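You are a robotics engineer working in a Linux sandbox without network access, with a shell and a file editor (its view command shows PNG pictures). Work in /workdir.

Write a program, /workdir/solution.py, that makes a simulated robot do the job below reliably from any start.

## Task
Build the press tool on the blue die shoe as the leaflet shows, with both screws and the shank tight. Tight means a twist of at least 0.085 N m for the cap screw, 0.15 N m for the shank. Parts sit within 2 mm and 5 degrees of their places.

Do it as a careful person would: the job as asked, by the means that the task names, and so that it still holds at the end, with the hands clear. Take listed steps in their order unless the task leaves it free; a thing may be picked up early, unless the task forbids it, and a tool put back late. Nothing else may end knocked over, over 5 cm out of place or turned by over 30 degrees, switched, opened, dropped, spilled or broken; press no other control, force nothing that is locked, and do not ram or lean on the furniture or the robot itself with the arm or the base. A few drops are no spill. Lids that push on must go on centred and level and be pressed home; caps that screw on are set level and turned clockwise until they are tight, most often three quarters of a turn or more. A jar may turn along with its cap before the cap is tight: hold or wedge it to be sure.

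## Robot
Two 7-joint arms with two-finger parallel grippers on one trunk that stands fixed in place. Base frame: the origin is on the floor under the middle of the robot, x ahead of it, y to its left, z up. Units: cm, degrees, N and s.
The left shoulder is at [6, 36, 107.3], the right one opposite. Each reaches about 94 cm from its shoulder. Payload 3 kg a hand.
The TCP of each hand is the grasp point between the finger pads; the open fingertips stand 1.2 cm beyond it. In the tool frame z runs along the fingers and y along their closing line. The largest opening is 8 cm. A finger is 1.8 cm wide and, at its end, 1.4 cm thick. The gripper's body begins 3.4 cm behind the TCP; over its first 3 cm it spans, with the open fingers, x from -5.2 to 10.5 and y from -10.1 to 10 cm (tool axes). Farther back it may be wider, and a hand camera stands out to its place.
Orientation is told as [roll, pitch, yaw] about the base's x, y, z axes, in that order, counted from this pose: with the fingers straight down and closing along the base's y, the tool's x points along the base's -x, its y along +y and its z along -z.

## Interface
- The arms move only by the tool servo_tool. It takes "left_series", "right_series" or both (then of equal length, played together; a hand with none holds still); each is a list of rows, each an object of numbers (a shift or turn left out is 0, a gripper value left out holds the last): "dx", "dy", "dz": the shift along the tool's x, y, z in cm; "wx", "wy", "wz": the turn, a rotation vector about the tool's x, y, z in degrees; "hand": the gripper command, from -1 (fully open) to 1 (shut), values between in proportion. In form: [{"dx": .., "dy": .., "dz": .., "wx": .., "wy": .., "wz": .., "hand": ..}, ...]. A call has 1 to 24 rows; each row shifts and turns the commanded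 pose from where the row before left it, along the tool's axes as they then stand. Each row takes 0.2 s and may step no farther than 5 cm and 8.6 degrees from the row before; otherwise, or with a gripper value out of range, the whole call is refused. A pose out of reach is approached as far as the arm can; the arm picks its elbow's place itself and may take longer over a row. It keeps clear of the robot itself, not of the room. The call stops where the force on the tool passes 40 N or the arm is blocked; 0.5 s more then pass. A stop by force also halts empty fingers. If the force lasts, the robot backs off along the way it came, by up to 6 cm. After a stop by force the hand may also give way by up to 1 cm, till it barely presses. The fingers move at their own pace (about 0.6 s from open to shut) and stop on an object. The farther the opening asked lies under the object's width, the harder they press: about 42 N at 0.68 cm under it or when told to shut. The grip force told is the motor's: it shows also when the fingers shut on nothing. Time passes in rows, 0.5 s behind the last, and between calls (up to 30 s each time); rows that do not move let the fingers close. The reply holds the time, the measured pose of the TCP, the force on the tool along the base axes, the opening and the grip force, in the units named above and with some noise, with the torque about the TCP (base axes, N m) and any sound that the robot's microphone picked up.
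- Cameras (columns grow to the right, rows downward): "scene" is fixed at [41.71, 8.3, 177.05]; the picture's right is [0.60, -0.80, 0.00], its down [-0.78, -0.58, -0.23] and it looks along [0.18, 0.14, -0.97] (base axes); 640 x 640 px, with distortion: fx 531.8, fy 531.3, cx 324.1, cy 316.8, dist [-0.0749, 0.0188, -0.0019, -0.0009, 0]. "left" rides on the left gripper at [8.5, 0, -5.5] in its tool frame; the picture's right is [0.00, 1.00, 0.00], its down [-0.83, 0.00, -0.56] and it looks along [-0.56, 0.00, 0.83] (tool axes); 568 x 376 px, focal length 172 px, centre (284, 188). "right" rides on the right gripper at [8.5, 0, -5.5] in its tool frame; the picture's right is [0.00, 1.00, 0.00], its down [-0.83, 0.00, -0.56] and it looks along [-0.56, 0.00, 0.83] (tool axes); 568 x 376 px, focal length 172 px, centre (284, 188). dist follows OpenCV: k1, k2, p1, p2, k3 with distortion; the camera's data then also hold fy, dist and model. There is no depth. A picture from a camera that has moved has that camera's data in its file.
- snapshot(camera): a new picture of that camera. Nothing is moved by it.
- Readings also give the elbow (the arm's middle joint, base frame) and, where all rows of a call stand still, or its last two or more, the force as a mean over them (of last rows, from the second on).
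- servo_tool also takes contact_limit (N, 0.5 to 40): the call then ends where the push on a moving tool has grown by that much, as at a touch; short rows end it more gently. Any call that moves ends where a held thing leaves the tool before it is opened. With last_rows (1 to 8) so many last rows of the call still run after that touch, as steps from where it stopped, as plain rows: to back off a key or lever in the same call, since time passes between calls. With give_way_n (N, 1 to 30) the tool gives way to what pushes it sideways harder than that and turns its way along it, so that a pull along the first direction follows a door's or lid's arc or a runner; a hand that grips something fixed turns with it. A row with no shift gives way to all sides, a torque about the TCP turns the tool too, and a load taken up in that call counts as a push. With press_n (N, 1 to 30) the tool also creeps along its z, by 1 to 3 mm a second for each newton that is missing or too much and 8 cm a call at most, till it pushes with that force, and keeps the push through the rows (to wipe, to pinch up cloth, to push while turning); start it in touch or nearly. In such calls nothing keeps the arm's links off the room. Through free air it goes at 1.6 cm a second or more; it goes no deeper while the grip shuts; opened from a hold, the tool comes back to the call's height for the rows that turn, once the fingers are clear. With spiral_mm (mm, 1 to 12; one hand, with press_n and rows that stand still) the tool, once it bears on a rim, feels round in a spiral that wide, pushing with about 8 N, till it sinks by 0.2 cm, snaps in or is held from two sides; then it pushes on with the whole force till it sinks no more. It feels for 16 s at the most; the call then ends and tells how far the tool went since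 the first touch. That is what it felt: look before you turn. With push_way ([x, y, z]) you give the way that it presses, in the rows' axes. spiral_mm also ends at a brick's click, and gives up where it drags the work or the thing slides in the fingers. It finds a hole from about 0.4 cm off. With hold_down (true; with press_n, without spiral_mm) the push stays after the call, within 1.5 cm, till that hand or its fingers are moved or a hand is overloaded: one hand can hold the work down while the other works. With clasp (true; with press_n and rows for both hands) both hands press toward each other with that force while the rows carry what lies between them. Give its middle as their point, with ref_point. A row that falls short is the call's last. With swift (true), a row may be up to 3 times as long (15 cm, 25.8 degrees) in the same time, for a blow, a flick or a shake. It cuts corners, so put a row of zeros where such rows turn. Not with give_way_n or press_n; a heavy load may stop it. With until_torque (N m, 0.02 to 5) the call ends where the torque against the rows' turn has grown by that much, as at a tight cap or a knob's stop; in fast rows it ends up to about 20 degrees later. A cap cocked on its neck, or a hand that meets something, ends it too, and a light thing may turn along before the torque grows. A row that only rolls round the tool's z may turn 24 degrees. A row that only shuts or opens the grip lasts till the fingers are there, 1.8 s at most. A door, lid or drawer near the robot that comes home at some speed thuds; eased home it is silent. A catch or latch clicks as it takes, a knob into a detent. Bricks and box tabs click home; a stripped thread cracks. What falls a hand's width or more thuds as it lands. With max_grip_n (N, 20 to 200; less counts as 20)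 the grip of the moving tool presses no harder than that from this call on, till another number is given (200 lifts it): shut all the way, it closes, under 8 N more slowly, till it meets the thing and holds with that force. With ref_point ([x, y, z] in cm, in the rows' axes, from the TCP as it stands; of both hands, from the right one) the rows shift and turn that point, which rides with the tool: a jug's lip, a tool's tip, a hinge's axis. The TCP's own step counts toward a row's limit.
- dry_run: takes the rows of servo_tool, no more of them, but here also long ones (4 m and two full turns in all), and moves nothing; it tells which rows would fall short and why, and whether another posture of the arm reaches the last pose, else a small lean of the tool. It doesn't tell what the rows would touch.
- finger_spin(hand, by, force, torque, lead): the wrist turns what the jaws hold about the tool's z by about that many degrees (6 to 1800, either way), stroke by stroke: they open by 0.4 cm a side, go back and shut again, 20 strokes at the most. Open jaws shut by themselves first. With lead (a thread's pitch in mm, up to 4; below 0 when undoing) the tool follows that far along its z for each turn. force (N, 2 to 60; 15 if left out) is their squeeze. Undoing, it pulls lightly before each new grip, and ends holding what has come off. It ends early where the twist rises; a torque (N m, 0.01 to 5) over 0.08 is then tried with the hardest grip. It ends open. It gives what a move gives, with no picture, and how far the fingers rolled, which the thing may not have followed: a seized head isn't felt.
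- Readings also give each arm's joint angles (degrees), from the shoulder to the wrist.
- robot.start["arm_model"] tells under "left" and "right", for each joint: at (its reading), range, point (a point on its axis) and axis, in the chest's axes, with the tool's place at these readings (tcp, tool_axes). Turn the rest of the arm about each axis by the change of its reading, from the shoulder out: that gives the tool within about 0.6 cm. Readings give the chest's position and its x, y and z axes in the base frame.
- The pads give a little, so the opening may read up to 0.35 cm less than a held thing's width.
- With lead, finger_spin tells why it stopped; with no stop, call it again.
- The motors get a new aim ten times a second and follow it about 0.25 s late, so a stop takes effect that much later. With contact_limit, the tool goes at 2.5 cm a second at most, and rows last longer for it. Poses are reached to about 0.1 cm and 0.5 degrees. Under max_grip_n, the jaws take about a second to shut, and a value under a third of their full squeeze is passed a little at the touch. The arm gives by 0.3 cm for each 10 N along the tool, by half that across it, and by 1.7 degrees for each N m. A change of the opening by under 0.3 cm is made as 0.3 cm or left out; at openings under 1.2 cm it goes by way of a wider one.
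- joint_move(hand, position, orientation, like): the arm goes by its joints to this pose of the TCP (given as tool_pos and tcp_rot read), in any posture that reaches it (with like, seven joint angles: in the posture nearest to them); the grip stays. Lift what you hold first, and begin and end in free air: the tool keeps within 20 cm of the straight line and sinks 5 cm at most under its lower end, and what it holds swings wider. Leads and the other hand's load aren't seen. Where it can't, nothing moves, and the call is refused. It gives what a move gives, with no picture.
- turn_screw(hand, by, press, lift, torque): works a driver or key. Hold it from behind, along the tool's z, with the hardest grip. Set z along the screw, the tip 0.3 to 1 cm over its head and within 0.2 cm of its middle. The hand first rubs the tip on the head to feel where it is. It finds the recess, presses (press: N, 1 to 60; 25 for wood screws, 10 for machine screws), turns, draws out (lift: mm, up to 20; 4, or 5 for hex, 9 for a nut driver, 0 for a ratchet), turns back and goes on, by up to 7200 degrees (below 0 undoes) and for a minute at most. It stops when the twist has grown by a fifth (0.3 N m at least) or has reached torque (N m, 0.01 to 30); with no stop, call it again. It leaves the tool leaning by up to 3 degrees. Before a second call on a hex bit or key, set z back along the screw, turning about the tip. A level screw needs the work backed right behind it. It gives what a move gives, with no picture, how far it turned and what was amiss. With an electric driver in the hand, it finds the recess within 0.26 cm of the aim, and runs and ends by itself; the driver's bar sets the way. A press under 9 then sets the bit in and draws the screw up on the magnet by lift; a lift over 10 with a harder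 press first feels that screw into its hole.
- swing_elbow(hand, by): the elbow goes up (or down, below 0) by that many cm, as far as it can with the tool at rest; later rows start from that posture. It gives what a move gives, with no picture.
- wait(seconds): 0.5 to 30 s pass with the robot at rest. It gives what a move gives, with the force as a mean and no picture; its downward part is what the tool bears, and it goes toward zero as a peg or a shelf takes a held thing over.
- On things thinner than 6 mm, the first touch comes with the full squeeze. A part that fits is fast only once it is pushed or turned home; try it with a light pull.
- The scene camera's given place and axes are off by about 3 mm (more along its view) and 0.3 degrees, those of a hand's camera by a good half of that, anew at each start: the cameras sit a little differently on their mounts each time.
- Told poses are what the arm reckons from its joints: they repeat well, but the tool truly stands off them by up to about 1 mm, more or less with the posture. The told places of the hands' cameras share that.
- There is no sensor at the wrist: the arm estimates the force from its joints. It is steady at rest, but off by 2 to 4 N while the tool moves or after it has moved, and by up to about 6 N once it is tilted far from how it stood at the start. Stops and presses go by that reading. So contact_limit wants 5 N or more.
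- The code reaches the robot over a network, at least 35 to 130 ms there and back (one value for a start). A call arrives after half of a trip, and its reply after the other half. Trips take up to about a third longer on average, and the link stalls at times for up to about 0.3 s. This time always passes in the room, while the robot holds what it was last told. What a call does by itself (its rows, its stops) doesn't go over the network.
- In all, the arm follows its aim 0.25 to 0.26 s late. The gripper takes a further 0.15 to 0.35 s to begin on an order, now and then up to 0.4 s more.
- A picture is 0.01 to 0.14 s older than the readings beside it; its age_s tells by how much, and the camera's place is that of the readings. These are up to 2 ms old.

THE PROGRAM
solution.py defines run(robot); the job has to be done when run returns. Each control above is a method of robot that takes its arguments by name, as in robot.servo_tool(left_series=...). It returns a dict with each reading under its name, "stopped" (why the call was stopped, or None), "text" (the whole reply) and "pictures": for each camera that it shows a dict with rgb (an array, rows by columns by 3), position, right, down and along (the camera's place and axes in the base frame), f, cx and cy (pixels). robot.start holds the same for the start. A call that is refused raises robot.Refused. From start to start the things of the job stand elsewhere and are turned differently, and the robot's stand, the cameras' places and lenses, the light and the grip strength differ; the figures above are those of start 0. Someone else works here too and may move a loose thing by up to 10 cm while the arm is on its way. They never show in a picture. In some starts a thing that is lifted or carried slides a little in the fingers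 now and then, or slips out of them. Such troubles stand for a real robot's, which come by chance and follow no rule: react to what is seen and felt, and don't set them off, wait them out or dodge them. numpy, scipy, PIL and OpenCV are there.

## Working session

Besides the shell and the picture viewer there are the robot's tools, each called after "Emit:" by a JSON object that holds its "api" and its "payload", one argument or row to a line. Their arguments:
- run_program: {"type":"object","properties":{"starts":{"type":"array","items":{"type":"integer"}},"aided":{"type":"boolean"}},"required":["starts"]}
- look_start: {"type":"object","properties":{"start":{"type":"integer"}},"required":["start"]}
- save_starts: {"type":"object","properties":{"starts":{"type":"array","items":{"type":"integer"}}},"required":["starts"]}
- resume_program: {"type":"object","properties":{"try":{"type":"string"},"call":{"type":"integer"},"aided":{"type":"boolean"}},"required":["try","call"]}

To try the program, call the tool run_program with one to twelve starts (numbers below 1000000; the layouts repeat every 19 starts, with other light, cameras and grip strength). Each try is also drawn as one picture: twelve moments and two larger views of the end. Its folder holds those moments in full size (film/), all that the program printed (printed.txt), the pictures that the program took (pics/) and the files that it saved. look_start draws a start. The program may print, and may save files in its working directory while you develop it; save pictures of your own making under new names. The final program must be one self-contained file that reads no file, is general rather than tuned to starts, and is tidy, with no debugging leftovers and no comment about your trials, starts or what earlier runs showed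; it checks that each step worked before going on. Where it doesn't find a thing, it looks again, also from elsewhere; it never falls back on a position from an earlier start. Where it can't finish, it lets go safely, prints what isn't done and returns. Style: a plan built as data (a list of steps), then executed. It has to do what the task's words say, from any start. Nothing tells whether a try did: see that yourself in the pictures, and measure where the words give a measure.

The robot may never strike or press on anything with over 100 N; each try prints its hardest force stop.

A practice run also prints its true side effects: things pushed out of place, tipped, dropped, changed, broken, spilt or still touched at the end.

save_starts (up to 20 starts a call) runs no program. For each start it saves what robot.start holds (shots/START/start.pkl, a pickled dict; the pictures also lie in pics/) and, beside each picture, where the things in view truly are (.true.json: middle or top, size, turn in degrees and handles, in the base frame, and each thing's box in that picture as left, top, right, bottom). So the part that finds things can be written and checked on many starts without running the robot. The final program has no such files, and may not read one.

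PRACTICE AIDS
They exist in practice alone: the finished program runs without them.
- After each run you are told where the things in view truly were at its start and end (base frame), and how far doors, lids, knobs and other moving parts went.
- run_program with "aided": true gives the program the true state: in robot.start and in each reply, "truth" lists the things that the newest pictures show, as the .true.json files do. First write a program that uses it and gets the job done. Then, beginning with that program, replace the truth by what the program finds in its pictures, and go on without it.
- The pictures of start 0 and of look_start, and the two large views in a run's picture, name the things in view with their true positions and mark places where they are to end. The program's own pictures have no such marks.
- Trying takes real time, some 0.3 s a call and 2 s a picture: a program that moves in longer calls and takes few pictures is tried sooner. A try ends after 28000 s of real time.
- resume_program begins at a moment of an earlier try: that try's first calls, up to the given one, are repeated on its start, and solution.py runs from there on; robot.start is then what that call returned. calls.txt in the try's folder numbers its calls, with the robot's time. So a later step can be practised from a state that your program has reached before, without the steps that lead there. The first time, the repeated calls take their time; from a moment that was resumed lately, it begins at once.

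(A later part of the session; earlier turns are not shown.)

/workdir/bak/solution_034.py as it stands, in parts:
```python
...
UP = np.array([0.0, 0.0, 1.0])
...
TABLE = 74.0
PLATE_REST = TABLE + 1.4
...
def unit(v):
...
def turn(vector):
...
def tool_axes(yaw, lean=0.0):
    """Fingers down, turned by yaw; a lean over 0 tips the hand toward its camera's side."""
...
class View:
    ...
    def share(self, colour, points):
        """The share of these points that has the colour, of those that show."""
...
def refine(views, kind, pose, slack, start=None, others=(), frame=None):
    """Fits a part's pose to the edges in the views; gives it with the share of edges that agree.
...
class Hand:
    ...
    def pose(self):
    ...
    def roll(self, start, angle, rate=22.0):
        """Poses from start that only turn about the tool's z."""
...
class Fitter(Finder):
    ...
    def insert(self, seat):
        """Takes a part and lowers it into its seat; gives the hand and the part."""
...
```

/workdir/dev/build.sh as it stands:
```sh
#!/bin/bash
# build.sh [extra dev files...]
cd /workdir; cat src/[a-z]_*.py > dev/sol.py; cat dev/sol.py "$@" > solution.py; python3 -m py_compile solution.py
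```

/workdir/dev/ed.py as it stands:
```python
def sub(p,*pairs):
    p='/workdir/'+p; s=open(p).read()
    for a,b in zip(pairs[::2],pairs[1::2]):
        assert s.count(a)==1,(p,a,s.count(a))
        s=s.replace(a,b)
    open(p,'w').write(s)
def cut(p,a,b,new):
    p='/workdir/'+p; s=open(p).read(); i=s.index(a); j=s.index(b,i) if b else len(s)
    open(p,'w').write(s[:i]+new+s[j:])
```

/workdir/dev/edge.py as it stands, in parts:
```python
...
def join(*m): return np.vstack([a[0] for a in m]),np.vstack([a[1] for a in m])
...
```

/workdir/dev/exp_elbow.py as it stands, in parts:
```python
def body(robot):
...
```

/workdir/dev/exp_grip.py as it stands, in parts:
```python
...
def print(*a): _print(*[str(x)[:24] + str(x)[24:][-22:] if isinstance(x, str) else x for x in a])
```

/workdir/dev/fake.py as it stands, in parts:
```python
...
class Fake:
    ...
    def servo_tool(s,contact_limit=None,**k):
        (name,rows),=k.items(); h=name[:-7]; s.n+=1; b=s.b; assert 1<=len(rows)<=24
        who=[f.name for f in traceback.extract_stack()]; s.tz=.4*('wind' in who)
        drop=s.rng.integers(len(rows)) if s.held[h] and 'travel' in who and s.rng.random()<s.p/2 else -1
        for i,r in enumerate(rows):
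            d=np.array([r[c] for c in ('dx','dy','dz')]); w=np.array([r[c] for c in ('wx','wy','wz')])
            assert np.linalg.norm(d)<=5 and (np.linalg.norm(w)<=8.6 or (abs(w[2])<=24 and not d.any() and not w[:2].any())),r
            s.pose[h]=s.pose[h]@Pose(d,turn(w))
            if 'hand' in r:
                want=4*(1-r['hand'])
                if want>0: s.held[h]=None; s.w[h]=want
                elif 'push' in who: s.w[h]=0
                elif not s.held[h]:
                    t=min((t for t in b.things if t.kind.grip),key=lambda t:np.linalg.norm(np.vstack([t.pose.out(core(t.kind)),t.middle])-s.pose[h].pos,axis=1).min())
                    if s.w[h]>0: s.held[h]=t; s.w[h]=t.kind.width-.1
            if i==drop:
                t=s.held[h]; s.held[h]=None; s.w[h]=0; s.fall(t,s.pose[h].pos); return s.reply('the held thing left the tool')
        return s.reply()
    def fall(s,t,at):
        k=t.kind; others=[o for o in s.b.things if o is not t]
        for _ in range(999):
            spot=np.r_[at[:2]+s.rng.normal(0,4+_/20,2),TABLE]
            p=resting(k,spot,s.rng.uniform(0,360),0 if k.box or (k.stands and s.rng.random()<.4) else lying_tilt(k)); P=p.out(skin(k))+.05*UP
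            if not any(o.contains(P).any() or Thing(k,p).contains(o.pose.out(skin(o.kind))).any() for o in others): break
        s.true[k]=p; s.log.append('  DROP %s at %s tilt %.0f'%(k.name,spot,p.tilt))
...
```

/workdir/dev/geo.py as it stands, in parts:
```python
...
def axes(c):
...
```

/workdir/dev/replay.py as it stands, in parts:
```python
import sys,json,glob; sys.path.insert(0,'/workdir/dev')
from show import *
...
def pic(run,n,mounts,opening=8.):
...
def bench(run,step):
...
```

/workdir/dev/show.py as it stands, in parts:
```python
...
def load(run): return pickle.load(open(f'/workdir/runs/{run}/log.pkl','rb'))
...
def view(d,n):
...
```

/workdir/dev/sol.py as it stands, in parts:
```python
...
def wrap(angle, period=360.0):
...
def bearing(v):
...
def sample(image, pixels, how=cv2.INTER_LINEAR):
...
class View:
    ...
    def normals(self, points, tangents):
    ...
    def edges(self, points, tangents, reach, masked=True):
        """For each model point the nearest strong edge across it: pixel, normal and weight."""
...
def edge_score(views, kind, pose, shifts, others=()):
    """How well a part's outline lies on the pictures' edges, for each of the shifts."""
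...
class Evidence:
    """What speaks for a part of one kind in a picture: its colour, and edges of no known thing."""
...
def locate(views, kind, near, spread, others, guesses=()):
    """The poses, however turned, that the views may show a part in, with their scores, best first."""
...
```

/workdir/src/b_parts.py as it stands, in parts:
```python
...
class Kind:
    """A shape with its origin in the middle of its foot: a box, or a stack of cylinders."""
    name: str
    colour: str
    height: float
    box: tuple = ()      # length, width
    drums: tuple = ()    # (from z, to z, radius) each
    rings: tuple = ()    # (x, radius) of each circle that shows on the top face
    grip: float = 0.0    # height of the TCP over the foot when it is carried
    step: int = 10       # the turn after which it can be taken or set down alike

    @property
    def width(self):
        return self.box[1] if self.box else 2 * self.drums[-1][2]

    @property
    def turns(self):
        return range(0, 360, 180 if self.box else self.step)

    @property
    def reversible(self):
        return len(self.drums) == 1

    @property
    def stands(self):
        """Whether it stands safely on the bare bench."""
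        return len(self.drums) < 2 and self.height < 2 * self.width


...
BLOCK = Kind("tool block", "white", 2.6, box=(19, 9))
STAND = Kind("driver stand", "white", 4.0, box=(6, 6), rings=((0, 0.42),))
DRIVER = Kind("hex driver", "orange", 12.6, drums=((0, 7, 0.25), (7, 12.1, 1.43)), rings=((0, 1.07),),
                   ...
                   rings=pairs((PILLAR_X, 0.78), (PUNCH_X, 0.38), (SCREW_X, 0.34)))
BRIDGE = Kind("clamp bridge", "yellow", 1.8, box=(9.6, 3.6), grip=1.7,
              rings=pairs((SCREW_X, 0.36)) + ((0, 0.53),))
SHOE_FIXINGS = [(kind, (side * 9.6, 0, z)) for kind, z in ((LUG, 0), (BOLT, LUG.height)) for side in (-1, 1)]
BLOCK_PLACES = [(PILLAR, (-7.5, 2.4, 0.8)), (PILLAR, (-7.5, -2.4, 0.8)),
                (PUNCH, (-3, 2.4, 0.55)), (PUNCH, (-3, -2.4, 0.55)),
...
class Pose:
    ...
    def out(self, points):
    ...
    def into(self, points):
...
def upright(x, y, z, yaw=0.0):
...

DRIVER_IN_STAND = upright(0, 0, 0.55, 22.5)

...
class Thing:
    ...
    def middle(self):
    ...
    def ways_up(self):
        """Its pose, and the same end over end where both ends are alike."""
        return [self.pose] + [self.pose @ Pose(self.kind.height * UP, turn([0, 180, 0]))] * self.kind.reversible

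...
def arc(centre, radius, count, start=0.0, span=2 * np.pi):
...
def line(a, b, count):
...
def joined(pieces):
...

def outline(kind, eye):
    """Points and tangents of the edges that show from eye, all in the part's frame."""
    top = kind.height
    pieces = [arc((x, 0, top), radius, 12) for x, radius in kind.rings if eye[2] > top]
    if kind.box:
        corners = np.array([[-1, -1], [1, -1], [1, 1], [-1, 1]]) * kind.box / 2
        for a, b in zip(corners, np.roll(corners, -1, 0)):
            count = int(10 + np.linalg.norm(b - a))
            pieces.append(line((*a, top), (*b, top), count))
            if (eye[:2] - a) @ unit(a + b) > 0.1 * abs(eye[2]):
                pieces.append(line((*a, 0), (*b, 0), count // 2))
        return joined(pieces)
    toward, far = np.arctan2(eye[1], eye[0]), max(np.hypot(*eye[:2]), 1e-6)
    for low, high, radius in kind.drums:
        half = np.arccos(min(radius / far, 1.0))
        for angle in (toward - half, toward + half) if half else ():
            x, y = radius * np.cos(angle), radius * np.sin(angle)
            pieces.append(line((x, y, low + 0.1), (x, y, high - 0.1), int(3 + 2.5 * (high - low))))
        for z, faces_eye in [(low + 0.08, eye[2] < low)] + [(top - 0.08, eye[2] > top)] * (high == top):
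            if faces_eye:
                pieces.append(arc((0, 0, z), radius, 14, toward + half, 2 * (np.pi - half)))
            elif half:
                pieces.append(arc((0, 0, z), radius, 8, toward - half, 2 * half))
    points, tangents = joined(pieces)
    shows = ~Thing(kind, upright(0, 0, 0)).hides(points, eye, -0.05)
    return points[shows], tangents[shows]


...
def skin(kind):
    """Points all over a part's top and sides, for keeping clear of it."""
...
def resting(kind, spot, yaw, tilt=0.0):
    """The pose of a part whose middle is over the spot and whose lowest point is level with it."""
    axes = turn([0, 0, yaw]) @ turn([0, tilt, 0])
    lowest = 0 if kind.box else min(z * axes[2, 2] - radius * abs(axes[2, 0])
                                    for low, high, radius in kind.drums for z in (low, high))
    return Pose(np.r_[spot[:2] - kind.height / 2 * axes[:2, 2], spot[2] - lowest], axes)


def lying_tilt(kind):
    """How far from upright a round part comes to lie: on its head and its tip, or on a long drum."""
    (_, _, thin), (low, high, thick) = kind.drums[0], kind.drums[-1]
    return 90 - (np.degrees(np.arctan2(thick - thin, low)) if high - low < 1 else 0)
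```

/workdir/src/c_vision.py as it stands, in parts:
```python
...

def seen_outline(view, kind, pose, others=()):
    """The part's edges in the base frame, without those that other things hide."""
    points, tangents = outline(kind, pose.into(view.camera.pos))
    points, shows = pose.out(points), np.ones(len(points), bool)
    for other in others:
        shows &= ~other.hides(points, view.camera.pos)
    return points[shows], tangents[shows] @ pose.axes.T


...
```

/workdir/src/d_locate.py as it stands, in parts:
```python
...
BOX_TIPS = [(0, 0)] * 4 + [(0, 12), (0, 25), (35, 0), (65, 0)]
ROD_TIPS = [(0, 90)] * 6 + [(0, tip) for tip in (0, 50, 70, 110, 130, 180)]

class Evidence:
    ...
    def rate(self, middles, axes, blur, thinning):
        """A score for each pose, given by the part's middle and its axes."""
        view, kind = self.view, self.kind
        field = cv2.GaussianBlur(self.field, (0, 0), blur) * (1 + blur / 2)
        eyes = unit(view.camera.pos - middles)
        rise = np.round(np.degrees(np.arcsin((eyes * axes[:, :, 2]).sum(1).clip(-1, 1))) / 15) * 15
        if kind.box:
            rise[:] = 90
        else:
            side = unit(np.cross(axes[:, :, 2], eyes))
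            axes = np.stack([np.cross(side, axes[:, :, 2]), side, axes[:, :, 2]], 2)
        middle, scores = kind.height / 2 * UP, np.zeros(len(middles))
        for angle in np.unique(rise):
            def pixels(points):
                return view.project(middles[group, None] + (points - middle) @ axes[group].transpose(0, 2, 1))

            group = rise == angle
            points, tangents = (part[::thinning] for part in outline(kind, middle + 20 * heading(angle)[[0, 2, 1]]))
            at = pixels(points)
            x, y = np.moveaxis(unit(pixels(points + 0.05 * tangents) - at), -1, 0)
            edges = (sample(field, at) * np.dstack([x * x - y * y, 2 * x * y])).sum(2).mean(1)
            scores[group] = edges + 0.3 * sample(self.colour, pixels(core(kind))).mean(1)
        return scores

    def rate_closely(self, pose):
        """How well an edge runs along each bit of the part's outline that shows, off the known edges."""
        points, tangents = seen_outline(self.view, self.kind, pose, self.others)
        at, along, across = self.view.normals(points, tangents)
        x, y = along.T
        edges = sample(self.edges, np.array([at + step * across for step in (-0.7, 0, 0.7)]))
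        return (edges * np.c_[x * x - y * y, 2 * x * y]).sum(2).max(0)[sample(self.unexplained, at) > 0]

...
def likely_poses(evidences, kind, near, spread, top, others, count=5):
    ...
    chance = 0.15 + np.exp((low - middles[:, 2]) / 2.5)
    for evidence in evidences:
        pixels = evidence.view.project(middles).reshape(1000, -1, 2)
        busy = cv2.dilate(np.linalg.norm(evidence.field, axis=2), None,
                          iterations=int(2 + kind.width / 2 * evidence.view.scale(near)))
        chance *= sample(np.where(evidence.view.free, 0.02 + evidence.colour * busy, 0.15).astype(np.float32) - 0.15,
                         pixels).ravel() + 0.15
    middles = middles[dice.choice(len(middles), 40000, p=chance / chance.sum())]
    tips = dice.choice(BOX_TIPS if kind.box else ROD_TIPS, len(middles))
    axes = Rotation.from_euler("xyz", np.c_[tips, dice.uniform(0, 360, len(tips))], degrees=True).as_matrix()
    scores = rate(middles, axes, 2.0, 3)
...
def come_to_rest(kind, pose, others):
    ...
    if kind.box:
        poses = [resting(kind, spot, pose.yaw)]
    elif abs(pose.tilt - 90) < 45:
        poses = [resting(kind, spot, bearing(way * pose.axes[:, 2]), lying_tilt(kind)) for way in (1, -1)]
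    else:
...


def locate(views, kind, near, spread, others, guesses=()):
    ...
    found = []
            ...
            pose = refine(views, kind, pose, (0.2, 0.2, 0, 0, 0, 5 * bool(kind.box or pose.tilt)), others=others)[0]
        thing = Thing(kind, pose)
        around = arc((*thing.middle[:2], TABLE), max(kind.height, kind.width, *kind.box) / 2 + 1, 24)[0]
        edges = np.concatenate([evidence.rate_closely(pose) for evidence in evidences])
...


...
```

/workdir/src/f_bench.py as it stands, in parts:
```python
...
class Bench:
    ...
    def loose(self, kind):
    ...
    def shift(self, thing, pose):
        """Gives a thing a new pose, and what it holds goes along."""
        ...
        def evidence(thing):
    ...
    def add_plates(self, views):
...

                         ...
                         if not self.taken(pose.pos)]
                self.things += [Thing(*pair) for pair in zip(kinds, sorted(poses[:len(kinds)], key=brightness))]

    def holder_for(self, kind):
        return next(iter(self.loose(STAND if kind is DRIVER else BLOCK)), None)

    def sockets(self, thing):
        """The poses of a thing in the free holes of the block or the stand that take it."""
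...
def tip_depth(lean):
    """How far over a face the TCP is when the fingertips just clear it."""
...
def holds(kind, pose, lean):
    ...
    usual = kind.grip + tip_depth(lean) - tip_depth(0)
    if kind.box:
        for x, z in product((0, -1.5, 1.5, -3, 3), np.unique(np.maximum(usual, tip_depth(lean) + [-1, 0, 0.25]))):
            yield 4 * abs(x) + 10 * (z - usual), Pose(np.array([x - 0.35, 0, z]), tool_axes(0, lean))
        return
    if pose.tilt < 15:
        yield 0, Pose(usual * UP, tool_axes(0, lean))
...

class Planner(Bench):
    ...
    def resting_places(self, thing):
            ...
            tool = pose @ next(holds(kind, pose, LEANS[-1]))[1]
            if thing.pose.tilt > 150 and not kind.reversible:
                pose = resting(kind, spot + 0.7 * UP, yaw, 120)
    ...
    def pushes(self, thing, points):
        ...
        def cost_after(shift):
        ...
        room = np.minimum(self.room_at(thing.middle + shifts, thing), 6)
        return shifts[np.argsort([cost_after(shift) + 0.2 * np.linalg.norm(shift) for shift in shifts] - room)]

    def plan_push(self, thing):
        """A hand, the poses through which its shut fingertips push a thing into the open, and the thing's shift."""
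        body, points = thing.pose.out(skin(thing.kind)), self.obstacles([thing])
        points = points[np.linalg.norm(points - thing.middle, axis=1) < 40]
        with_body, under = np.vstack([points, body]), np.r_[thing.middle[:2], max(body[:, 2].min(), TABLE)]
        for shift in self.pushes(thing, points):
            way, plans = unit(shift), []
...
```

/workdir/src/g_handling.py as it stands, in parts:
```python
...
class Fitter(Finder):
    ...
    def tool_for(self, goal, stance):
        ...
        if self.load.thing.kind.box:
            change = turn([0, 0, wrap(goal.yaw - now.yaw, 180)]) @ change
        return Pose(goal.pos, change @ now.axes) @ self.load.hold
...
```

View /tmp/a.png

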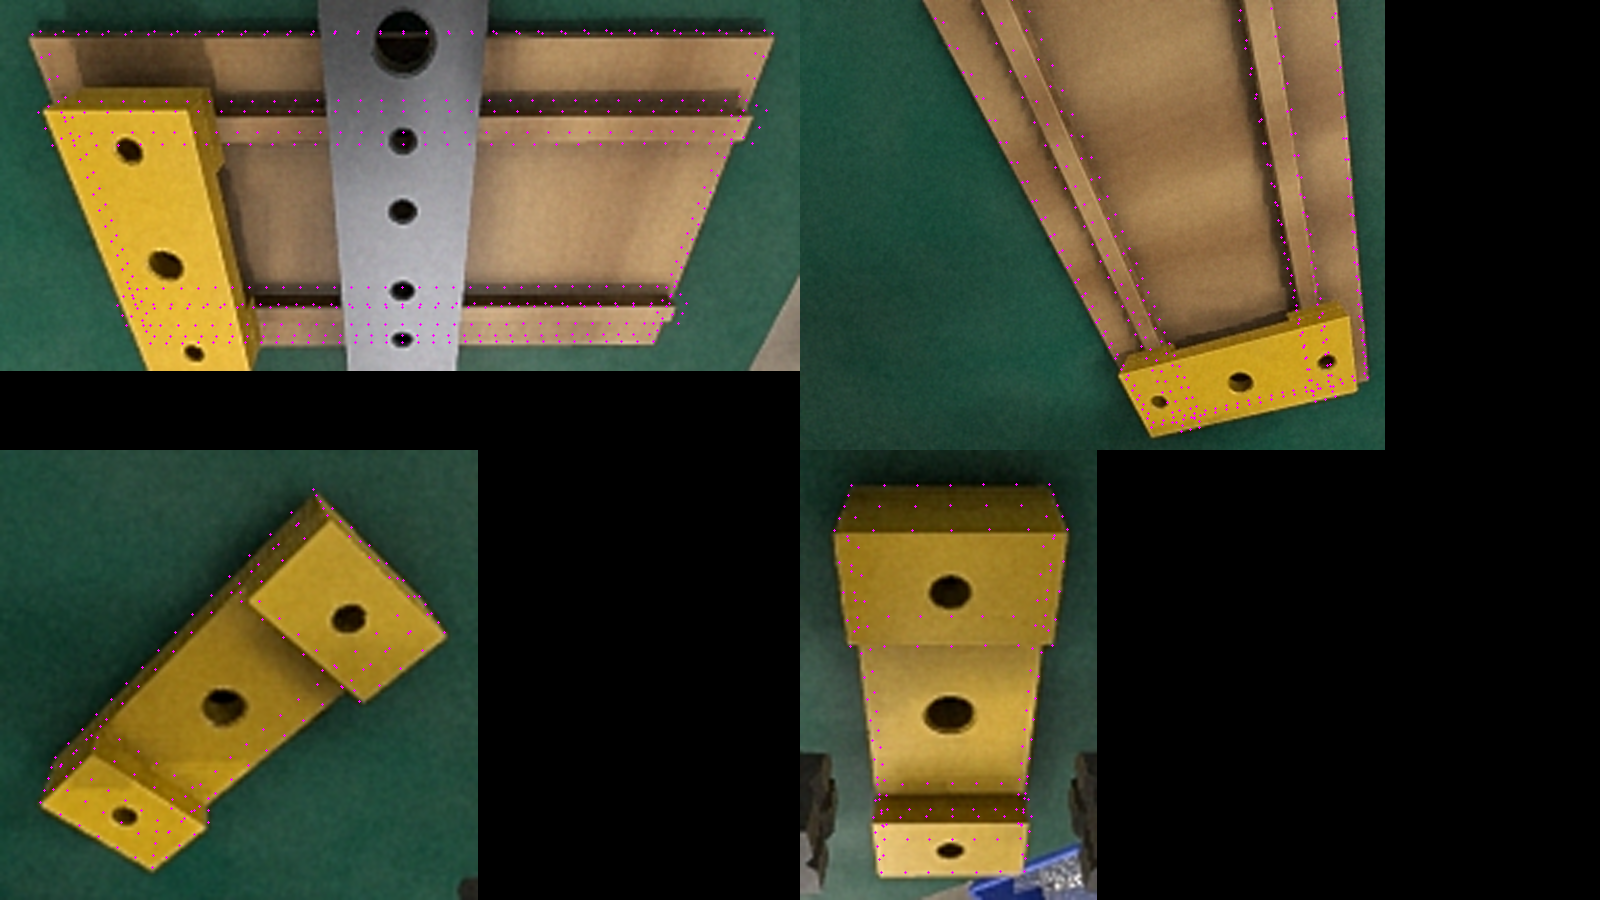

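```bash
cd /workdir
cat > /tmp/e.py <<'E'
import sys; sys.path.insert(0,'/workdir/dev')
from ed import sub
sub('src/b_parts.py','''    grip: float = 0.0    # height''','''    recess: tuple = ()   # length and depth of a groove across the foot of a box
    grip: float = 0.0    # height''')
sub('src/b_parts.py','''BRIDGE = Kind("clamp bridge", "yellow", 1.8, box=(9.6, 3.6), grip=1.7,''','''BRIDGE = Kind("clamp bridge", "yellow", 1.8, box=(9.6, 3.6), recess=(4.4, 0.8), grip=1.7,''')
sub('src/b_parts.py','''STAND = Kind("driver stand"''','''REST = Kind("wooden rest", "brown", 0.6, box=(12, 21))
RAIL = Kind("rest's rail", "brown", 0.8, box=(0.8, 21))
STAND = Kind("driver stand"''')
sub('src/b_parts.py','''BLOCK_PLACES = [''','''REST_PIECES = [(REST, (0, 0, 0)), (RAIL, (-3.5, 0, REST.height)), (RAIL, (3.5, 0, REST.height))]
BLOCK_PLACES = [''')
sub('src/b_parts.py','''def outline(kind, eye):
    """Points and tangents of the edges that show from eye, all in the part's frame."""
    top = kind.height
    pieces = [arc((x, 0, top), radius, 12) for x, radius in kind.rings if eye[2] > top]
    if kind.box:
        corners = np.array([[-1, -1], [1, -1], [1, 1], [-1, 1]]) * kind.box / 2
        for a, b in zip(corners, np.roll(corners, -1, 0)):
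            count = int(10 + np.linalg.norm(b - a))
            pieces.append(line((*a, top), (*b, top), count))
            if (eye[:2] - a) @ unit(a + b) > 0.1 * abs(eye[2]):
                pieces.append(line((*a, 0), (*b, 0), count // 2))
        return joined(pieces)
''','''def box_outline(kind, eye):
    near, far = (kind.height, 0) if eye[2] > 0 else (0, kind.height)
    pieces = [arc((x, 0, near), radius, 12) for x, radius in kind.rings if not 0 < eye[2] < kind.height]
    corners = np.array([[-1, -1], [1, -1], [1, 1], [-1, 1]]) * kind.box / 2
    for a, b in zip(corners, np.roll(corners, -1, 0)):
        count = int(10 + np.linalg.norm(b - a))
        pieces.append(line((*a, near), (*b, near), count))
        if (eye[:2] - a) @ unit(a + b) > 0.1 * abs(eye[2]):
            pieces.append(line((*a, far), (*b, far), count // 2))
    length, depth = kind.recess or (0, 0)
    if kind.recess and eye[2] < 0:
        pieces += [line((x, -kind.width / 2, 0), (x, kind.width / 2, 0), 13) for x in (-length / 2, length / 2)]
    points, tangents = joined(pieces)
    points[:, 2] = np.maximum(points[:, 2], depth * (np.abs(points[:, 0]) < length / 2))
    return points, tangents


def outline(kind, eye):
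    """Points and tangents of the edges that show from eye, all in the part's frame."""
    if kind.box:
        return box_outline(kind, eye)
    top = kind.height
    pieces = [arc((x, 0, top), radius, 12) for x, radius in kind.rings if eye[2] > top]
''')
sub('src/b_parts.py','''    lowest = 0 if kind.box else min(z * axes[2, 2] - radius * abs(axes[2, 0])
                                    for low, high, radius in kind.drums for z in (low, high))
''','''    rims = [z * axes[2, 2] - radius * abs(axes[2, 0]) for low, high, radius in kind.drums for z in (low, high)]
    lowest = min(rims or skin(kind) @ axes[2])
''')
sub('src/b_parts.py','''    """How far from upright a round part comes to lie: on its head and its tip, or on a long drum."""
''','''    """How far from upright a part comes to lie: on its back, on its head and its tip, or on a long drum."""
    if kind.box:
        return 180
''')
sub('src/d_locate.py','''ROD_TIPS = [''','''BRIDGE_TIPS = BOX_TIPS + [(90, 0)] * 2 + [(180 - x, y) for x, y in BOX_TIPS] + [(0, 65), (0, 90), (0, 115)]
ROD_TIPS = [''')
sub('src/d_locate.py','''            rise[:] = 90
''','''            rise = np.where(rise < 0, -90, 90)
''')
sub('src/d_locate.py','dice.choice(BOX_TIPS if kind.box else ROD_TIPS,','dice.choice(BRIDGE_TIPS if kind.recess else BOX_TIPS if kind.box else ROD_TIPS,')
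sub('src/d_locate.py','''        poses = [resting(kind, spot, pose.yaw)]
''','''        poses = [resting(kind, spot, pose.yaw, tilt) for tilt in ((0, 180) if kind.recess else (0,))]
''')
sub('src/f_bench.py','''sorted(poses[:len(kinds)], key=brightness))]
''','''sorted(poses[:len(kinds)], key=brightness))]
        for bridge in self.loose(BRIDGE):
            rest = min((bridge.pose @ upright(0, y, TABLE - PLATE_REST) for y in (-7.2, 7.2)),
                       key=lambda trial: sum(view.share("green", trial.out(skin(REST))) for view in views))
            self.things += [Thing(kind, rest @ upright(*place)) for kind, place in REST_PIECES]
''')
sub('src/f_bench.py','''    if kind.box:
        for x, z in product((0, -1.5, 1.5, -3, 3), np.unique(np.maximum(usual, tip_depth(lean) + [-1, 0, 0.25]))):
            yield 4 * abs(x) + 10 * (z - usual), Pose(np.array([x - 0.35, 0, z]), tool_axes(0, lean))
        return
''','''    if kind.box and abs(pose.axes[2, 0]) > 0.8:
        for end in (-1, 1):
            spot = np.array([end * (kind.box[0] / 2 - 1.5), 0, kind.grip])
            yield 0, Pose(spot, turn([0, 90 * end, 0]) @ tool_axes(0, -lean))
        return
    if kind.box:
        face = Pose(kind.height * UP, turn([0, 180, 0])) if pose.tilt > 90 else upright(0, 0, 0)
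        for x, z in product((0, -1.5, 1.5, -3, 3), np.unique(np.maximum(usual, tip_depth(lean) + [-1, 0, 0.25]))):
            yield 4 * abs(x) + 10 * (z - usual), face @ Pose(np.array([x - 0.35, 0, z]), tool_axes(0, lean))
        return
''')
sub('src/f_bench.py','''        if kind.box:
            return
        if kind.stands:
            yield from (resting(kind, spot, yaw, 24) for spot, yaw in product(spots, (0, -60, 60)))
''','''        if kind.box and not kind.recess:
            return
        if kind.stands:
            yield from (resting(kind, spot, yaw, 24) for spot, yaw in product(spots, (0, -60, 60)))
        if kind.recess:
            yield from (resting(kind, spot, yaw, 90) for spot, yaw in product(spots, (90, -90)))
''')
sub('src/f_bench.py','if thing.pose.tilt > 150 and not kind.reversible:','if thing.pose.tilt > 150 and len(kind.drums) > 1:')
E
python3 /tmp/e.py; dev/build.sh; cat > /tmp/t6.py <<'E'
import sys; sys.path.insert(0,'/workdir/dev')
from replay import *
from dataclasses import replace
d=load('031_start57'); vs=[view(d,n) for n in (568,571,574,577)]
p0=resting(BRIDGE,np.array([52.5,8.6,74]),147,180)
for L in (4.2,4.3,4.4,4.5,4.6):
    print(L,[round(refine(vs,replace(BRIDGE,recess=(L,D)),p0,(.3,.3,.1,0,0,3))[1],2) for D in (.6,.7,.8,.9,1.0)])
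T=[t for e in d['views'].values() for t in e.get('truth') or [] if t['name']=='wooden rest'][0]
rest=upright(*T['centre'][:2],74,T['yaw']); vs=[view(d,n) for n in (520,523,526,529)]
for h in (.4,.5,.6,.7): p,s=refine(vs,replace(REST,height=h),rest,(.2,.2,0,0,0,1)); print('rest',h,round(s,2))
for x in (-3.5,3.5):
  for w in (.7,.8,.9,1): p,s=refine(vs,replace(RAIL,box=(w,21)),rest@upright(x,0,.6),(.3,.3,0,0,0,1)); print('rail',w,rest.into(p.pos),round(s,2))
E
python3 /tmp/t6.py
```

```text
4.2 [0.82, 0.88, 0.9, 0.9, 0.9]
4.3 [0.82, 0.89, 0.9, 0.88, 0.88]
4.4 [0.8, 0.86, 0.87, 0.85, 0.85]
4.5 [0.79, 0.85, 0.87, 0.84, 0.84]
4.6 [0.79, 0.85, 0.88, 0.88, 0.85]
rest 0.4 0.6
rest 0.5 0.78
rest 0.6 0.87
rest 0.7 0.81
rail 0.7 [-3.64 -0.03  0.6 ] 0.72
rail 0.8 [-3.64 -0.02  0.6 ] 0.73
rail 0.9 [-3.68 -0.02  0.6 ] 0.64
rail 1 [-3.52 -0.03  0.6 ] 0.48
rail 0.7 [ 3.58 -0.06  0.6 ] 0.74
rail 0.8 [ 3.57 -0.06  0.6 ] 0.76
rail 0.9 [ 3.52 -0.06  0.6 ] 0.56
rail 1 [ 3.46 -0.06  0.6 ] 0.67
```

```bash
cd /workdir && cat > /tmp/e.py <<'E'
import sys; sys.path.insert(0,'/workdir/dev')
from ed import sub
sub('src/b_parts.py','recess=(4.4, 0.8)','recess=(4.3, 0.8)')
sub('src/b_parts.py','(-3.5, 0, REST.height)), (RAIL, (3.5,','(-3.6, 0, REST.height)), (RAIL, (3.6,')
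sub('src/g_handling.py','''wrap(goal.yaw - now.yaw, 180)]) @ change''','''wrap(bearing(goal.axes[:, 1]) - bearing(now.axes[:, 1]), 180)]) @ change''')
E
python3 /tmp/e.py; dev/build.sh; cat > /tmp/t7.py <<'E'
import sys; sys.path.insert(0,'/workdir/dev')
from replay import *
def rep(tag,L): print(tag,' | '.join('%.2f %s y%d t%d'%(s,np.round(Thing(BRIDGE,p).middle,1),p.yaw,p.tilt) for s,p in (L[:2]+[e for e in L if abs(e[1].tilt-L[0][1].tilt)>45][:1])))
d=load('031_start57'); b=bench('031_start57','put in the clamp bridge'); O=[t for t in b.things if t.kind is not BRIDGE]
ns=sorted(d['views'])
for lo,hi,c in ((544,577,(52.5,8.6,74.9)),(605,642,(70.7,9,79)),(707,739,(77.6,10.4,74.9))):
    N=[n for n in ns if lo<n<=hi]
    for k in (0,3): rep(N[k],locate([view(d,n) for n in N[k:k+3]],BRIDGE,np.array(c)+.5,(16,3)[k>0],O))
m=[np.zeros(6)]*2; rest=upright(59.4,-19.9,74,-100)
O=[Thing(k,rest@upright(*p)) for k,p in REST_PIECES]+[Thing(STAND,upright(80.5,-22.3,74,-59))]
for N,sp in (((563,566,569),3),((593,596,599),16),((602,605,608),3),((669,672,675),3),((695,698,701),3),((746,749,752),3)):
    rep(N[0],locate([pic('034_start125',n,m) for n in N],BRIDGE,np.array([71,-25.5,75] if N[0]>570 else [66.5,-21.2,76]),sp,O))
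E
python3 /tmp/t7.py
```

```text
547 0.89 [52.5  8.6 74.9] y-33 t180 | 0.89 [52.5  8.6 74.9] y-33 t179 | 0.89 [52.5  8.6 74.9] y-33 t0
558 0.94 [52.5  8.6 74.9] y-33 t0 | 0.94 [52.5  8.6 74.9] y-33 t0 | 0.91 [52.5  8.6 74.9] y146 t180
608 0.78 [70.8  9.  79.1] y-37 t116 | 0.58 [71.1  8.9 78.4] y-30 t115 | 0.42 [70.7  9.1 78.4] y-37 t59
620 0.74 [70.8  8.9 79.1] y-38 t64 | 0.60 [70.4  8.5 80.1] y-16 t64 | 0.25 [70.   9.2 74.9] y-33 t0
710 0.90 [77.7 10.5 74.9] y-55 t179 | 0.90 [77.6 10.4 74.9] y-54 t0 | 0.90 [77.6 10.4 74.9] y-54 t0
721 0.92 [77.6 10.5 74.9] y124 t0 | 0.92 [77.6 10.5 74.9] y124 t0 | 0.90 [77.6 10.4 74.9] y-54 t179
563 0.94 [ 66.6 -21.3  76.5] y80 t0 | 0.56 [ 66.6 -21.3  77.2] y80 t170 | 0.56 [ 66.6 -21.3  77.2] y80 t170
593 0.77 [ 70.5 -25.   75.8] y-102 t152 | 0.71 [ 70.5 -25.   75.8] y77 t27 | 0.71 [ 70.5 -25.   75.8] y77 t27
602 0.79 [ 70.5 -25.   75.9] y-102 t153 | 0.79 [ 70.5 -25.   75.9] y77 t28 | 0.79 [ 70.5 -25.   75.9] y77 t28
669 0.84 [ 71.2 -25.7  75.3] y-104 t170 | 0.80 [ 71.3 -25.6  74.9] y-105 t0 | 0.80 [ 71.3 -25.6  74.9] y-105 t0
695 0.85 [ 71.2 -25.7  75.3] y74 t171 | 0.79 [ 71.2 -25.6  74.9] y75 t0 | 0.79 [ 71.2 -25.6  74.9] y75 t0
746 0.85 [ 71.2 -25.7  75.3] y-104 t171 | 0.78 [ 71.2 -25.7  75.4] y75 t9 | 0.78 [ 71.2 -25.7  75.4] y75 t9
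```

```bash
cd /workdir && cat > /tmp/t8.py <<'E'
import sys,os; sys.path.insert(0,'/workdir/dev')
from replay import *
OVER=Pose(1.8*UP,turn([0,180,0]))
P,T=joined([line((x,-1.6,0),(x,1.6,0),13) for x in (-2.15,2.15)])
def g(vs,pose):
    if pose.tilt<90: pose=pose@OVER
    o=[]
    for v in vs:
        e=Evidence(v,BRIDGE,()); at,al,ac=v.normals(pose.out(P),T@pose.axes.T); x,y=al.T
        E=sample(e.edges,np.array([at+s*ac for s in (-.7,0,.7)])); r=(E*np.c_[x*x-y*y,2*x*y]).sum(2).max(0)
        w=v.edges(pose.out(P),T@pose.axes.T,1.5)[2]
        o.append((r.mean(),w.mean()))
    return np.mean(o,0),edge_score(vs,BRIDGE,pose,np.zeros((1,3)))-edge_score(vs,BRIDGE,pose@OVER,np.zeros((1,3)))
d=load('031_start57'); b=bench('031_start57','put in the clamp bridge'); O=[t for t in b.things if t.kind is not BRIDGE]
ns=sorted(d['views'])
for lo,hi,c in ((544,577,(52.5,8.6,74.9)),(605,642,(70.7,9,79)),(707,739,(77.6,10.4,74.9))):
    N=[n for n in ns if lo<n<=hi]
    for k in (0,3): vs=[view(d,n) for n in N[k:k+3]]; print(N[k],*g(vs,locate(vs,BRIDGE,np.array(c)+.5,3,O)[0][1]))
m=[np.zeros(6)]*2; rest=upright(59.4,-19.9,74,-100)
O=[Thing(k,rest@upright(*p)) for k,p in REST_PIECES]+[Thing(STAND,upright(80.5,-22.3,74,-59))]
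for N,sp in (((593,596,599),3),((602,605,608),3),((669,672,675),3),((746,749,752),3)):
    vs=[pic('034_start125',n,m) for n in N]; print(N[0],*g(vs,locate(vs,BRIDGE,np.array([71,-25.5,75]),sp,O)[0][1]))
print('upright')
for r in sorted(glob.glob('runs/033_*')+glob.glob('runs/028_*')):
    d=load(r[5:]); f=[f for f in d['fits'] if f['kind']=='clamp bridge' and len(f['n'])==2][0]
    print(g([view(d,n) for n in f['n']],Pose(*f['pose']))[0],end=' ')
E
python3 /tmp/t8.py
```

```text
547 [0.44 0.59] [0.]
558 [0.63 0.75] [-0.02]
608 [0.49 0.72] [0.03]
620 [0.69 0.66] [-0.03]
710 [0.58 0.68] [0.01]
721 [0.6  0.67] [-0.02]
593 [0.46 0.65] [0.05]
602 [0.52 0.66] [0.02]
669 [0.61 0.66] [0.03]
746 [0.63 0.67] [0.04]
upright
[0.08 0.11] [0. 0.] [-0.13  0.15] [-0.06  0.02] [0.02 0.05] [-0.02  0.  ] [0.01 0.03] [-0.04  0.  ] [-0.1   0.01] [0.03 0.1 ] [0.01 0.  ] [0.01 0.  ] [0.08 0.01] [0.02 0.  ] [-0.  0.] [0.04 0.01] 
```

```bash
cd /workdir && cat > /tmp/e.py <<'E'
import sys; sys.path.insert(0,'/workdir/dev')
from ed import sub
sub('src/b_parts.py','''    length, depth = kind.recess or (0, 0)
    if kind.recess and eye[2] < 0:
        pieces += [line((x, -kind.width / 2, 0), (x, kind.width / 2, 0), 13) for x in (-length / 2, length / 2)]
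    points, tangents = joined(pieces)
''','''    length, depth = kind.recess or (0, 0)
    points, tangents = joined(pieces + [recess_outline(kind, eye)] if depth else pieces)
''')
sub('src/b_parts.py','''def box_outline(kind, eye):
''','''def recess_outline(kind, eye):
    x, y = kind.recess[0] / 2, kind.width / 2
    return joined([line((side * x, -y, 0), (side * x, y, 0), 13 if eye[2] < 0 else 0) for side in (-1, 1)])


def box_outline(kind, eye):
''')
sub('src/b_parts.py','''DRIVER_IN_STAND = ''','''def end_over_end(kind):
    return Pose(kind.height * UP, turn([0, 180, 0]))


DRIVER_IN_STAND = ''')
sub('src/b_parts.py','[self.pose @ Pose(self.kind.height * UP, turn([0, 180, 0]))]','[self.pose @ end_over_end(self.kind)]')
sub('src/f_bench.py','face = Pose(kind.height * UP, turn([0, 180, 0])) if','face = end_over_end(kind) if')
sub('src/d_locate.py','BRIDGE_TIPS = BOX_TIPS + [(90, 0)] * 2 + [(180 - x, y) for x, y in BOX_TIPS] + [(0, 65), (0, 90), (0, 115)]','BRIDGE_TIPS = BOX_TIPS + [(90, 0), (0, 60), (0, 90)]')
sub('src/d_locate.py','[resting(kind, spot, pose.yaw, tilt) for tilt in ((0, 180) if kind.recess else (0,))]','[resting(kind, spot, pose.yaw)]')
sub('src/d_locate.py','''    def rate_closely(self, pose):
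        """How well an edge runs along each bit of the part's outline that shows, off the known edges."""
        points, tangents = seen_outline(self.view, self.kind, pose, self.others)
''','''    def rate_closely(self, pose, model=outline):
        """How well an edge runs along each bit of the part's outline that shows, off the known edges."""
        points, tangents = seen_outline(self.view, self.kind, pose, self.others, model)
''')
sub('src/c_vision.py','''def seen_outline(view, kind, pose, others=()):''','''def seen_outline(view, kind, pose, others=(), model=outline):''')
sub('src/c_vision.py','''    points, tangents = outline(kind, pose.into(view.camera.pos))
''','''    points, tangents = model(kind, pose.into(view.camera.pos))
''')
sub('src/d_locate.py','''        thing = Thing(kind, pose)
        around''','''        if kind.recess:
            pose = max(pose, pose @ end_over_end(kind), key=lambda way_up: sum(
                (evidence.rate_closely(way_up, recess_outline) - 0.25).sum() for evidence in evidences))
        thing = Thing(kind, pose)
        around''')
sub('src/f_bench.py','''        return shifts[np.argsort([cost_after(shift) + 0.2 * np.linalg.norm(shift) for shift in shifts] - room)]
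''','''        rights_it = -4 * unit(shifts) @ thing.pose.axes[:, 2] * (thing.kind is BRIDGE)
        costs = [cost_after(shift) + 0.2 * np.linalg.norm(shift) for shift in shifts]
        return shifts[np.argsort(costs - room - rights_it)]
''')
sub('src/f_bench.py','''        """A hand, the poses through which its shut fingertips push a thing into the open, and the thing's shift."""
''','''        """A hand, the poses through which its shut fingertips push a thing into the open, and the thing's shift.

        The bridge is pushed near its top, so that it tips over if it stands on its side.
        """
''')
sub('src/f_bench.py','''        with_body, under = np.vstack([points, body]), np.r_[thing.middle[:2], max(body[:, 2].min(), TABLE)]
''','''        level = thing.top - 1.1 if thing.kind is BRIDGE else max(body[:, 2].min(), TABLE)
        with_body, under = np.vstack([points, body]), np.r_[thing.middle[:2], level]
''')
sub('dev/fake.py',"s.rng.random()<s.p/2 else -1","s.rng.random()<(s.p/2 if 'B' not in sys.argv else s.held[h].kind is BRIDGE and BRIDGE not in s.true and .4) else -1")
sub('dev/fake.py',"0 if k.box or","0 if (k.box and not k.recess) or (k.box and 'B' not in sys.argv and s.rng.random()<.5) or not k.box and")
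E
python3 /tmp/e.py; dev/build.sh; python3 /tmp/t7.py; timeout 520 python3 dev/fake.py 0,3,11,13 0 0 B | cut -c1-150
```

```text
547 0.89 [52.5  8.6 74.9] y146 t180 | 0.89 [52.5  8.6 74.9] y146 t180 | 0.50 [52.5  8.7 75.9] y-33 t11
558 0.91 [52.5  8.6 74.9] y146 t180 | 0.91 [52.5  8.6 74.9] y146 t180 | 0.30 [52.2  9.5 74.9] y144 t0
608 0.78 [70.8  8.9 79.1] y142 t116 | 0.57 [71.4  8.8 79.3] y-53 t103 | 0.24 [71.   9.  74.9] y-40 t0
620 0.70 [70.8  8.9 79.1] y141 t115 | 0.57 [71.1  8.6 78.5] y145 t115 | 0.19 [71.5  9.  74.9] y-51 t0
710 0.90 [77.6 10.4 74.9] y125 t180 | 0.84 [77.6 10.4 75. ] y124 t177 | 0.27 [76.6  9.9 76.5] y129 t79
721 0.89 [77.6 10.5 74.9] y124 t179 | 0.83 [77.6 10.4 75. ] y125 t178 | 0.22 [77.4 10.1 77.3] y126 t105
563 0.94 [ 66.6 -21.3  76.5] y80 t0 | 0.55 [ 66.9 -21.8  75.5] y80 t0 | 0.37 [ 67.4 -21.3  77.3] y84 t56
593 0.76 [ 70.5 -25.   75.8] y77 t152 | 0.67 [ 70.6 -25.   75.5] y78 t168 | 0.44 [ 69.4 -24.2  78.7] y-32 t62
602 0.80 [ 70.5 -25.   75.9] y-102 t151 | 0.45 [ 70.3 -24.9  74.9] y-102 t180 | 0.34 [ 70.  -24.7  78.5] y-24 t70
669 0.84 [ 71.2 -25.7  75.3] y74 t170 | 0.80 [ 71.3 -25.6  74.9] y74 t180 | 0.50 [ 70.9 -25.4  79.3] y-6 t74
695 0.85 [ 71.2 -25.7  75.3] y-105 t172 | 0.79 [ 71.3 -25.6  74.9] y-105 t180 | 0.49 [ 70.4 -25.3  78.8] y-50 t65
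746 0.85 [ 71.2 -25.7  75.4] y75 t171 | 0.76 [ 71.2 -25.6  74.9] y74 t179 | 0.39 [ 70.3 -25.5  76. ] y-105 t89
layout 0 ok drops 1 pushes 0 calls 541 15s
  DROP clamp bridge at [ 69.4 -27.8  74. ] tilt 180
  take clamp bridge right cost 39.8 lean [-42, 48]
  put clamp bridge [53.8  2.3 78.8] tilt 90
  take clamp bridge left cost 19.5 lean [42, -48]
  put hex driver [ 81.2 -21.1  74.5] tilt 0
layout 3 ok drops 0 pushes 0 calls 496 12s
  take die bush left cost 8.5 lean [8, 8]
  put hex driver [ 76.6 -19.2  74.5] tilt 0
layout 11 ok drops 1 pushes 0 calls 558 16s
  DROP clamp bridge at [ 66.  -29.6  74. ] tilt 180
  take clamp bridge right cost 36.6 lean [-41, 48]
  put clamp bridge [57.8 24.  78.8] tilt 90
  take clamp bridge left cost 19.4 lean [42, -48]
  put clamp bridge [53.8  1.2 74. ] tilt 0
  take clamp bridge left cost 1.0 lean [0, 0]
  put hex driver [ 80.4 -22.6  74.5] tilt 0
layout 13 ok drops 0 pushes 0 calls 551 16s
  take die bush left cost 14.5 lean [-26, -26]
  put die bush [65.7 13.1 74. ] tilt 0
  put die spring [63.7 -4.8 74. ] tilt 0
  take die bush left cost 5.7 lean [0, 0]
  take die spring left cost 3.0 lean [0, 0]
  take hex driver right cost 22.7 lean [-34, -34, -34]
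  put hex driver [ 92.1 -15.4  74.5] tilt 0
```

```bash
cd /workdir && cat dev/wrap.py | cut -c1-260
```

```text
# ===== development wrapper =====
import pickle as _pk, traceback as _tb, sys as _sys, builtins as _bi
np.set_printoptions(precision=2, suppress=True, linewidth=200)
_LOG = []; _FITS = []; _STEPS = []; _STATE = {'n': 0, 't': 0, 'truth': [], 'views': {}, 'b': None}
def log(*a): _LOG.append('%d t%.0f ' % (_STATE['n'], _STATE['t']) + ' '.join(str(x) for x in a))
def print(*a): log('PRINT', *a); _bi.print(_STATE['n'], *a)
def ps(p): return '%s yaw %.1f tilt %s' % (p.pos, p.yaw, np.round(np.degrees(p.axes[:2, 2]), 1))
def step(b, name):
    _STATE['b'] = b; log('STEP', name)
    _STEPS.append(dict(name=name, n=_STATE['n'], things=[(t.kind.name, t.pose.pos, t.pose.axes, t.built) for t in b.things], leaflets=[(p.pos, p.axes) for p in b.leaflets], mounts=[h.mount for h in b.hands]))
_attempt = attempt
def attempt(b, name, *a):
    step(b, name); return _attempt(b, name, *a)
def _truth(kind, near, truth=None):
    t = [t for t in (truth or _STATE['truth']) if t['name'].endswith(kind.name)]
    return min(t, key=lambda t: np.linalg.norm(near - t['centre'])) if t else None
def _err(kind, p, truth=None):
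    mid = p.out([0, 0, kind.height / 2]); t = _truth(kind, mid, truth)
    return 'TRUE err %s y%s t%s' % (mid - t['centre'], t['yaw'], t['tilt']) if t else ''
class _Spy:
    def __init__(s, r): s._r = r; s.start = r.start; s.Refused = r.Refused
    def __getattr__(s, name):
        def f(**k):
            _STATE['n'] += 1
            o = getattr(s._r, name)(**k)
            _STATE['t'] = o.get('time_s', _STATE['t'])
            if name == 'snapshot':
                _STATE['truth'] = o.get('truth', [])
                for p in o['pictures'].values(): p['n'] = _STATE['n']
            elif name == 'wait': pass
            elif name == 'dry_run': log('dry', o['text'][:150].replace('\n', ' '))
            elif 'time_s' in o:
                h = k.get('hand') or ('left' if 'left_series' in k else 'right')
                extra = [l.split(';')[0].replace('the force on the tool changed by as much as was asked', 'touch') for l in o['text'].split('\n') if l.split(':')[0] not in s.start and 'joints allow' not in l and 'stops so far' not in l and 'mean force' not in 
                who = '<'.join([fr.name for fr in _tb.extract_stack()[-8:-1][::-1] if fr.name not in ('glide', '_move2', '_feel2', 'follow', 'f', 'run', '<module>')][:2])
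                log('   ', who, h[0], *['%s=%s' % (a[:7], b) for a, b in k.items() if 'series' not in a and a not in ('hand', 'push_way', 'like', 'position', 'orientation')], o[h + '_tool_pos'], o[h + '_tcp_rot'], 'F', o[h + '_contact_force'], 'Tz', o[h + '_ft
            return o
        return f
_vi = View.__init__
def _vinit(s, picture, *a, **k):
    _vi(s, picture, *a, **k); s.n = picture.get('n', 0); s.truth = _STATE['truth']; _keep(s)
View.__init__ = _vinit
def _keep(v):
    _STATE['views'][v.n] = dict(png=cv2.imencode('.png', v.rgb.astype(np.uint8))[1], free=cv2.imencode('.png', v.free)[1], cam=(v.camera.pos, v.camera.axes), told=(v.told.pos, v.told.axes),
        tool=getattr(v, 'tool', None) and (v.tool.pos, v.tool.axes), focal=v.focal, centre=v.centre, dist=v.dist, opening=getattr(v, 'opening', None), truth=v.truth)
_refine = refine
def refine(views, kind, pose, slack, *a, **k):
    p, s = _refine(views, kind, pose, slack, *a, **k)
    who = _sys._getframe(1).f_code.co_name; k = {**dict(zip(('start', 'others', 'frame'), a)), **k}
    r = p
    if who == 'check_load': p, pose = views[-1].tool @ p, views[-1].tool @ pose
    if who not in ('find_boxes', 'locate', '<listcomp>', 'support'):
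        who = who + '<' + _sys._getframe(2).f_code.co_name
        _FITS.append(dict(n=[v.n for v in views], kind=kind.name, who=who, prior=(pose.pos, pose.axes), pose=(p.pos, p.axes), s=s, slack=slack, others=[(t.kind.name, t.pose.pos, t.pose.axes) for t in k.get('others', ())]))
        log('fit', who, kind.name, [v.n for v in views], ps(p), 'moved', p.pos - pose.pos, 'sup %.2f' % s, _err(kind, p, views[-1].truth))
    return r, s
_locate = locate
def locate(views, kind, near, spread, others, guesses=()):
    F = _locate(views, kind, near, spread, others, guesses); T = [t for v in views for t in v.truth]
    _LOCS.append(dict(n=[v.n for v in views], kind=kind.name, near=near, spread=spread, others=[(t.kind.name, t.pose.pos, t.pose.axes, t.built) for t in others], guesses=[(g.pos, g.axes) for g in guesses]))
    for v in views: _keep(v); _FITS.append(dict(n=[v.n], kind=kind.name, who='locate', pose=(F[0][1].pos, F[0][1].axes), s=F[0][0]))
    log('LOCATE', kind.name, [v.n for v in views], 'spread', spread, 'score %.2f' % F[0][0], F[0][1].out([0, 0, kind.height / 2]), 'tilt %.0f' % F[0][1].tilt, _err(kind, F[0][1], T))
    return F
_slide = find_slide
def find_slide(views, kind, held, down, knocked):
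    p = _slide(views, kind, held, down, knocked); _SLIDES.append(dict(n=[v.n for v in views], kind=kind.name, held=(held.pos, held.axes), down=down))
    log('SLID' if p is not held else 'held', kind.name, p.pos - held.pos, turn_of(p.axes @ held.axes.T), _err(kind, views[-1].tool @ p, views[-1].truth))
    return p
_LOCS = []; _SLIDES = []
_move = Hand.move
def _move2(s, *goals, **k):
    _move(s, *goals, **k)
    if 'point' in k: _STATE['goal'] = goals[-1], k['point']; _LOG[-1] += ' MISS %s' % (s.pose.out(k['point']) - goals[-1].out(k['point']))[:2]
Hand.move = _move2
_feel = Hand.feel
def _feel2(s, *goals, **k):
    r = _feel(s, *goals, **k)
    if k.get('step') == 0.12: g, pt = _STATE['goal']; _LOG[-1] += ' INMISS %s' % (s.pose.out(pt) - g.out(pt))[:2]
    return r
Hand.feel = _feel2
_take = Fitter.take
def _take2(s, g):
    log('PLAN', g.thing.kind.name, g.hand.side, 'cost %.1f' % g.cost, *['%s yaw %.0f lean %.0f' % (t.pos, g.hand.yaw_of(t), np.degrees(np.arcsin(-t.axes[2, 0]))) for t in g.tools]); return _take(s, g)
Fitter.take = _take2
def _verdict(robot):
    b = _STATE['b']; T = [t for c in ('scene', 'left', 'right') for t in robot.snapshot(camera=c).get('truth', [])]
    if not T or not b.shoe: return
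    shoe = upright(*np.round(b.shoe.pose.pos), -90); out = []
    for seat in STACK + SCREWS + [TOP]:
        mid = Thing(seat.kind, shoe @ seat.on(SHOE)).middle - {SCREW: 0.65, SHANK: 0.45}.get(seat.kind, 0) * UP; t = _truth(seat.kind, mid, T)
        out.append('%s%s' % (seat.kind.name.split()[-1][:2], '?' if not t else '%.1f' % np.linalg.norm(mid - t['centre']) + ('/%d' % t['tilt'] if t['tilt'] > 1 else '') + ('y%d' % wrap(t['yaw'] + 90, 180) if seat.kind.box else '')))
    print('END', *out)
def _wrapped(body):
    def run(robot):
        spy = _Spy(robot)
        try: body(spy); _verdict(spy)
        except Exception: log(_tb.format_exc()); print(_tb.format_exc()[-400:])
        open('log.txt', 'w').write('\n'.join(_LOG) + '\n')
        _pk.dump(dict(fits=_FITS, views=_STATE['views'], steps=_STEPS, locs=_LOCS, slides=_SLIDES), open('log.pkl', 'wb'))
    return run
_run = run
run = _wrapped(_run)
```

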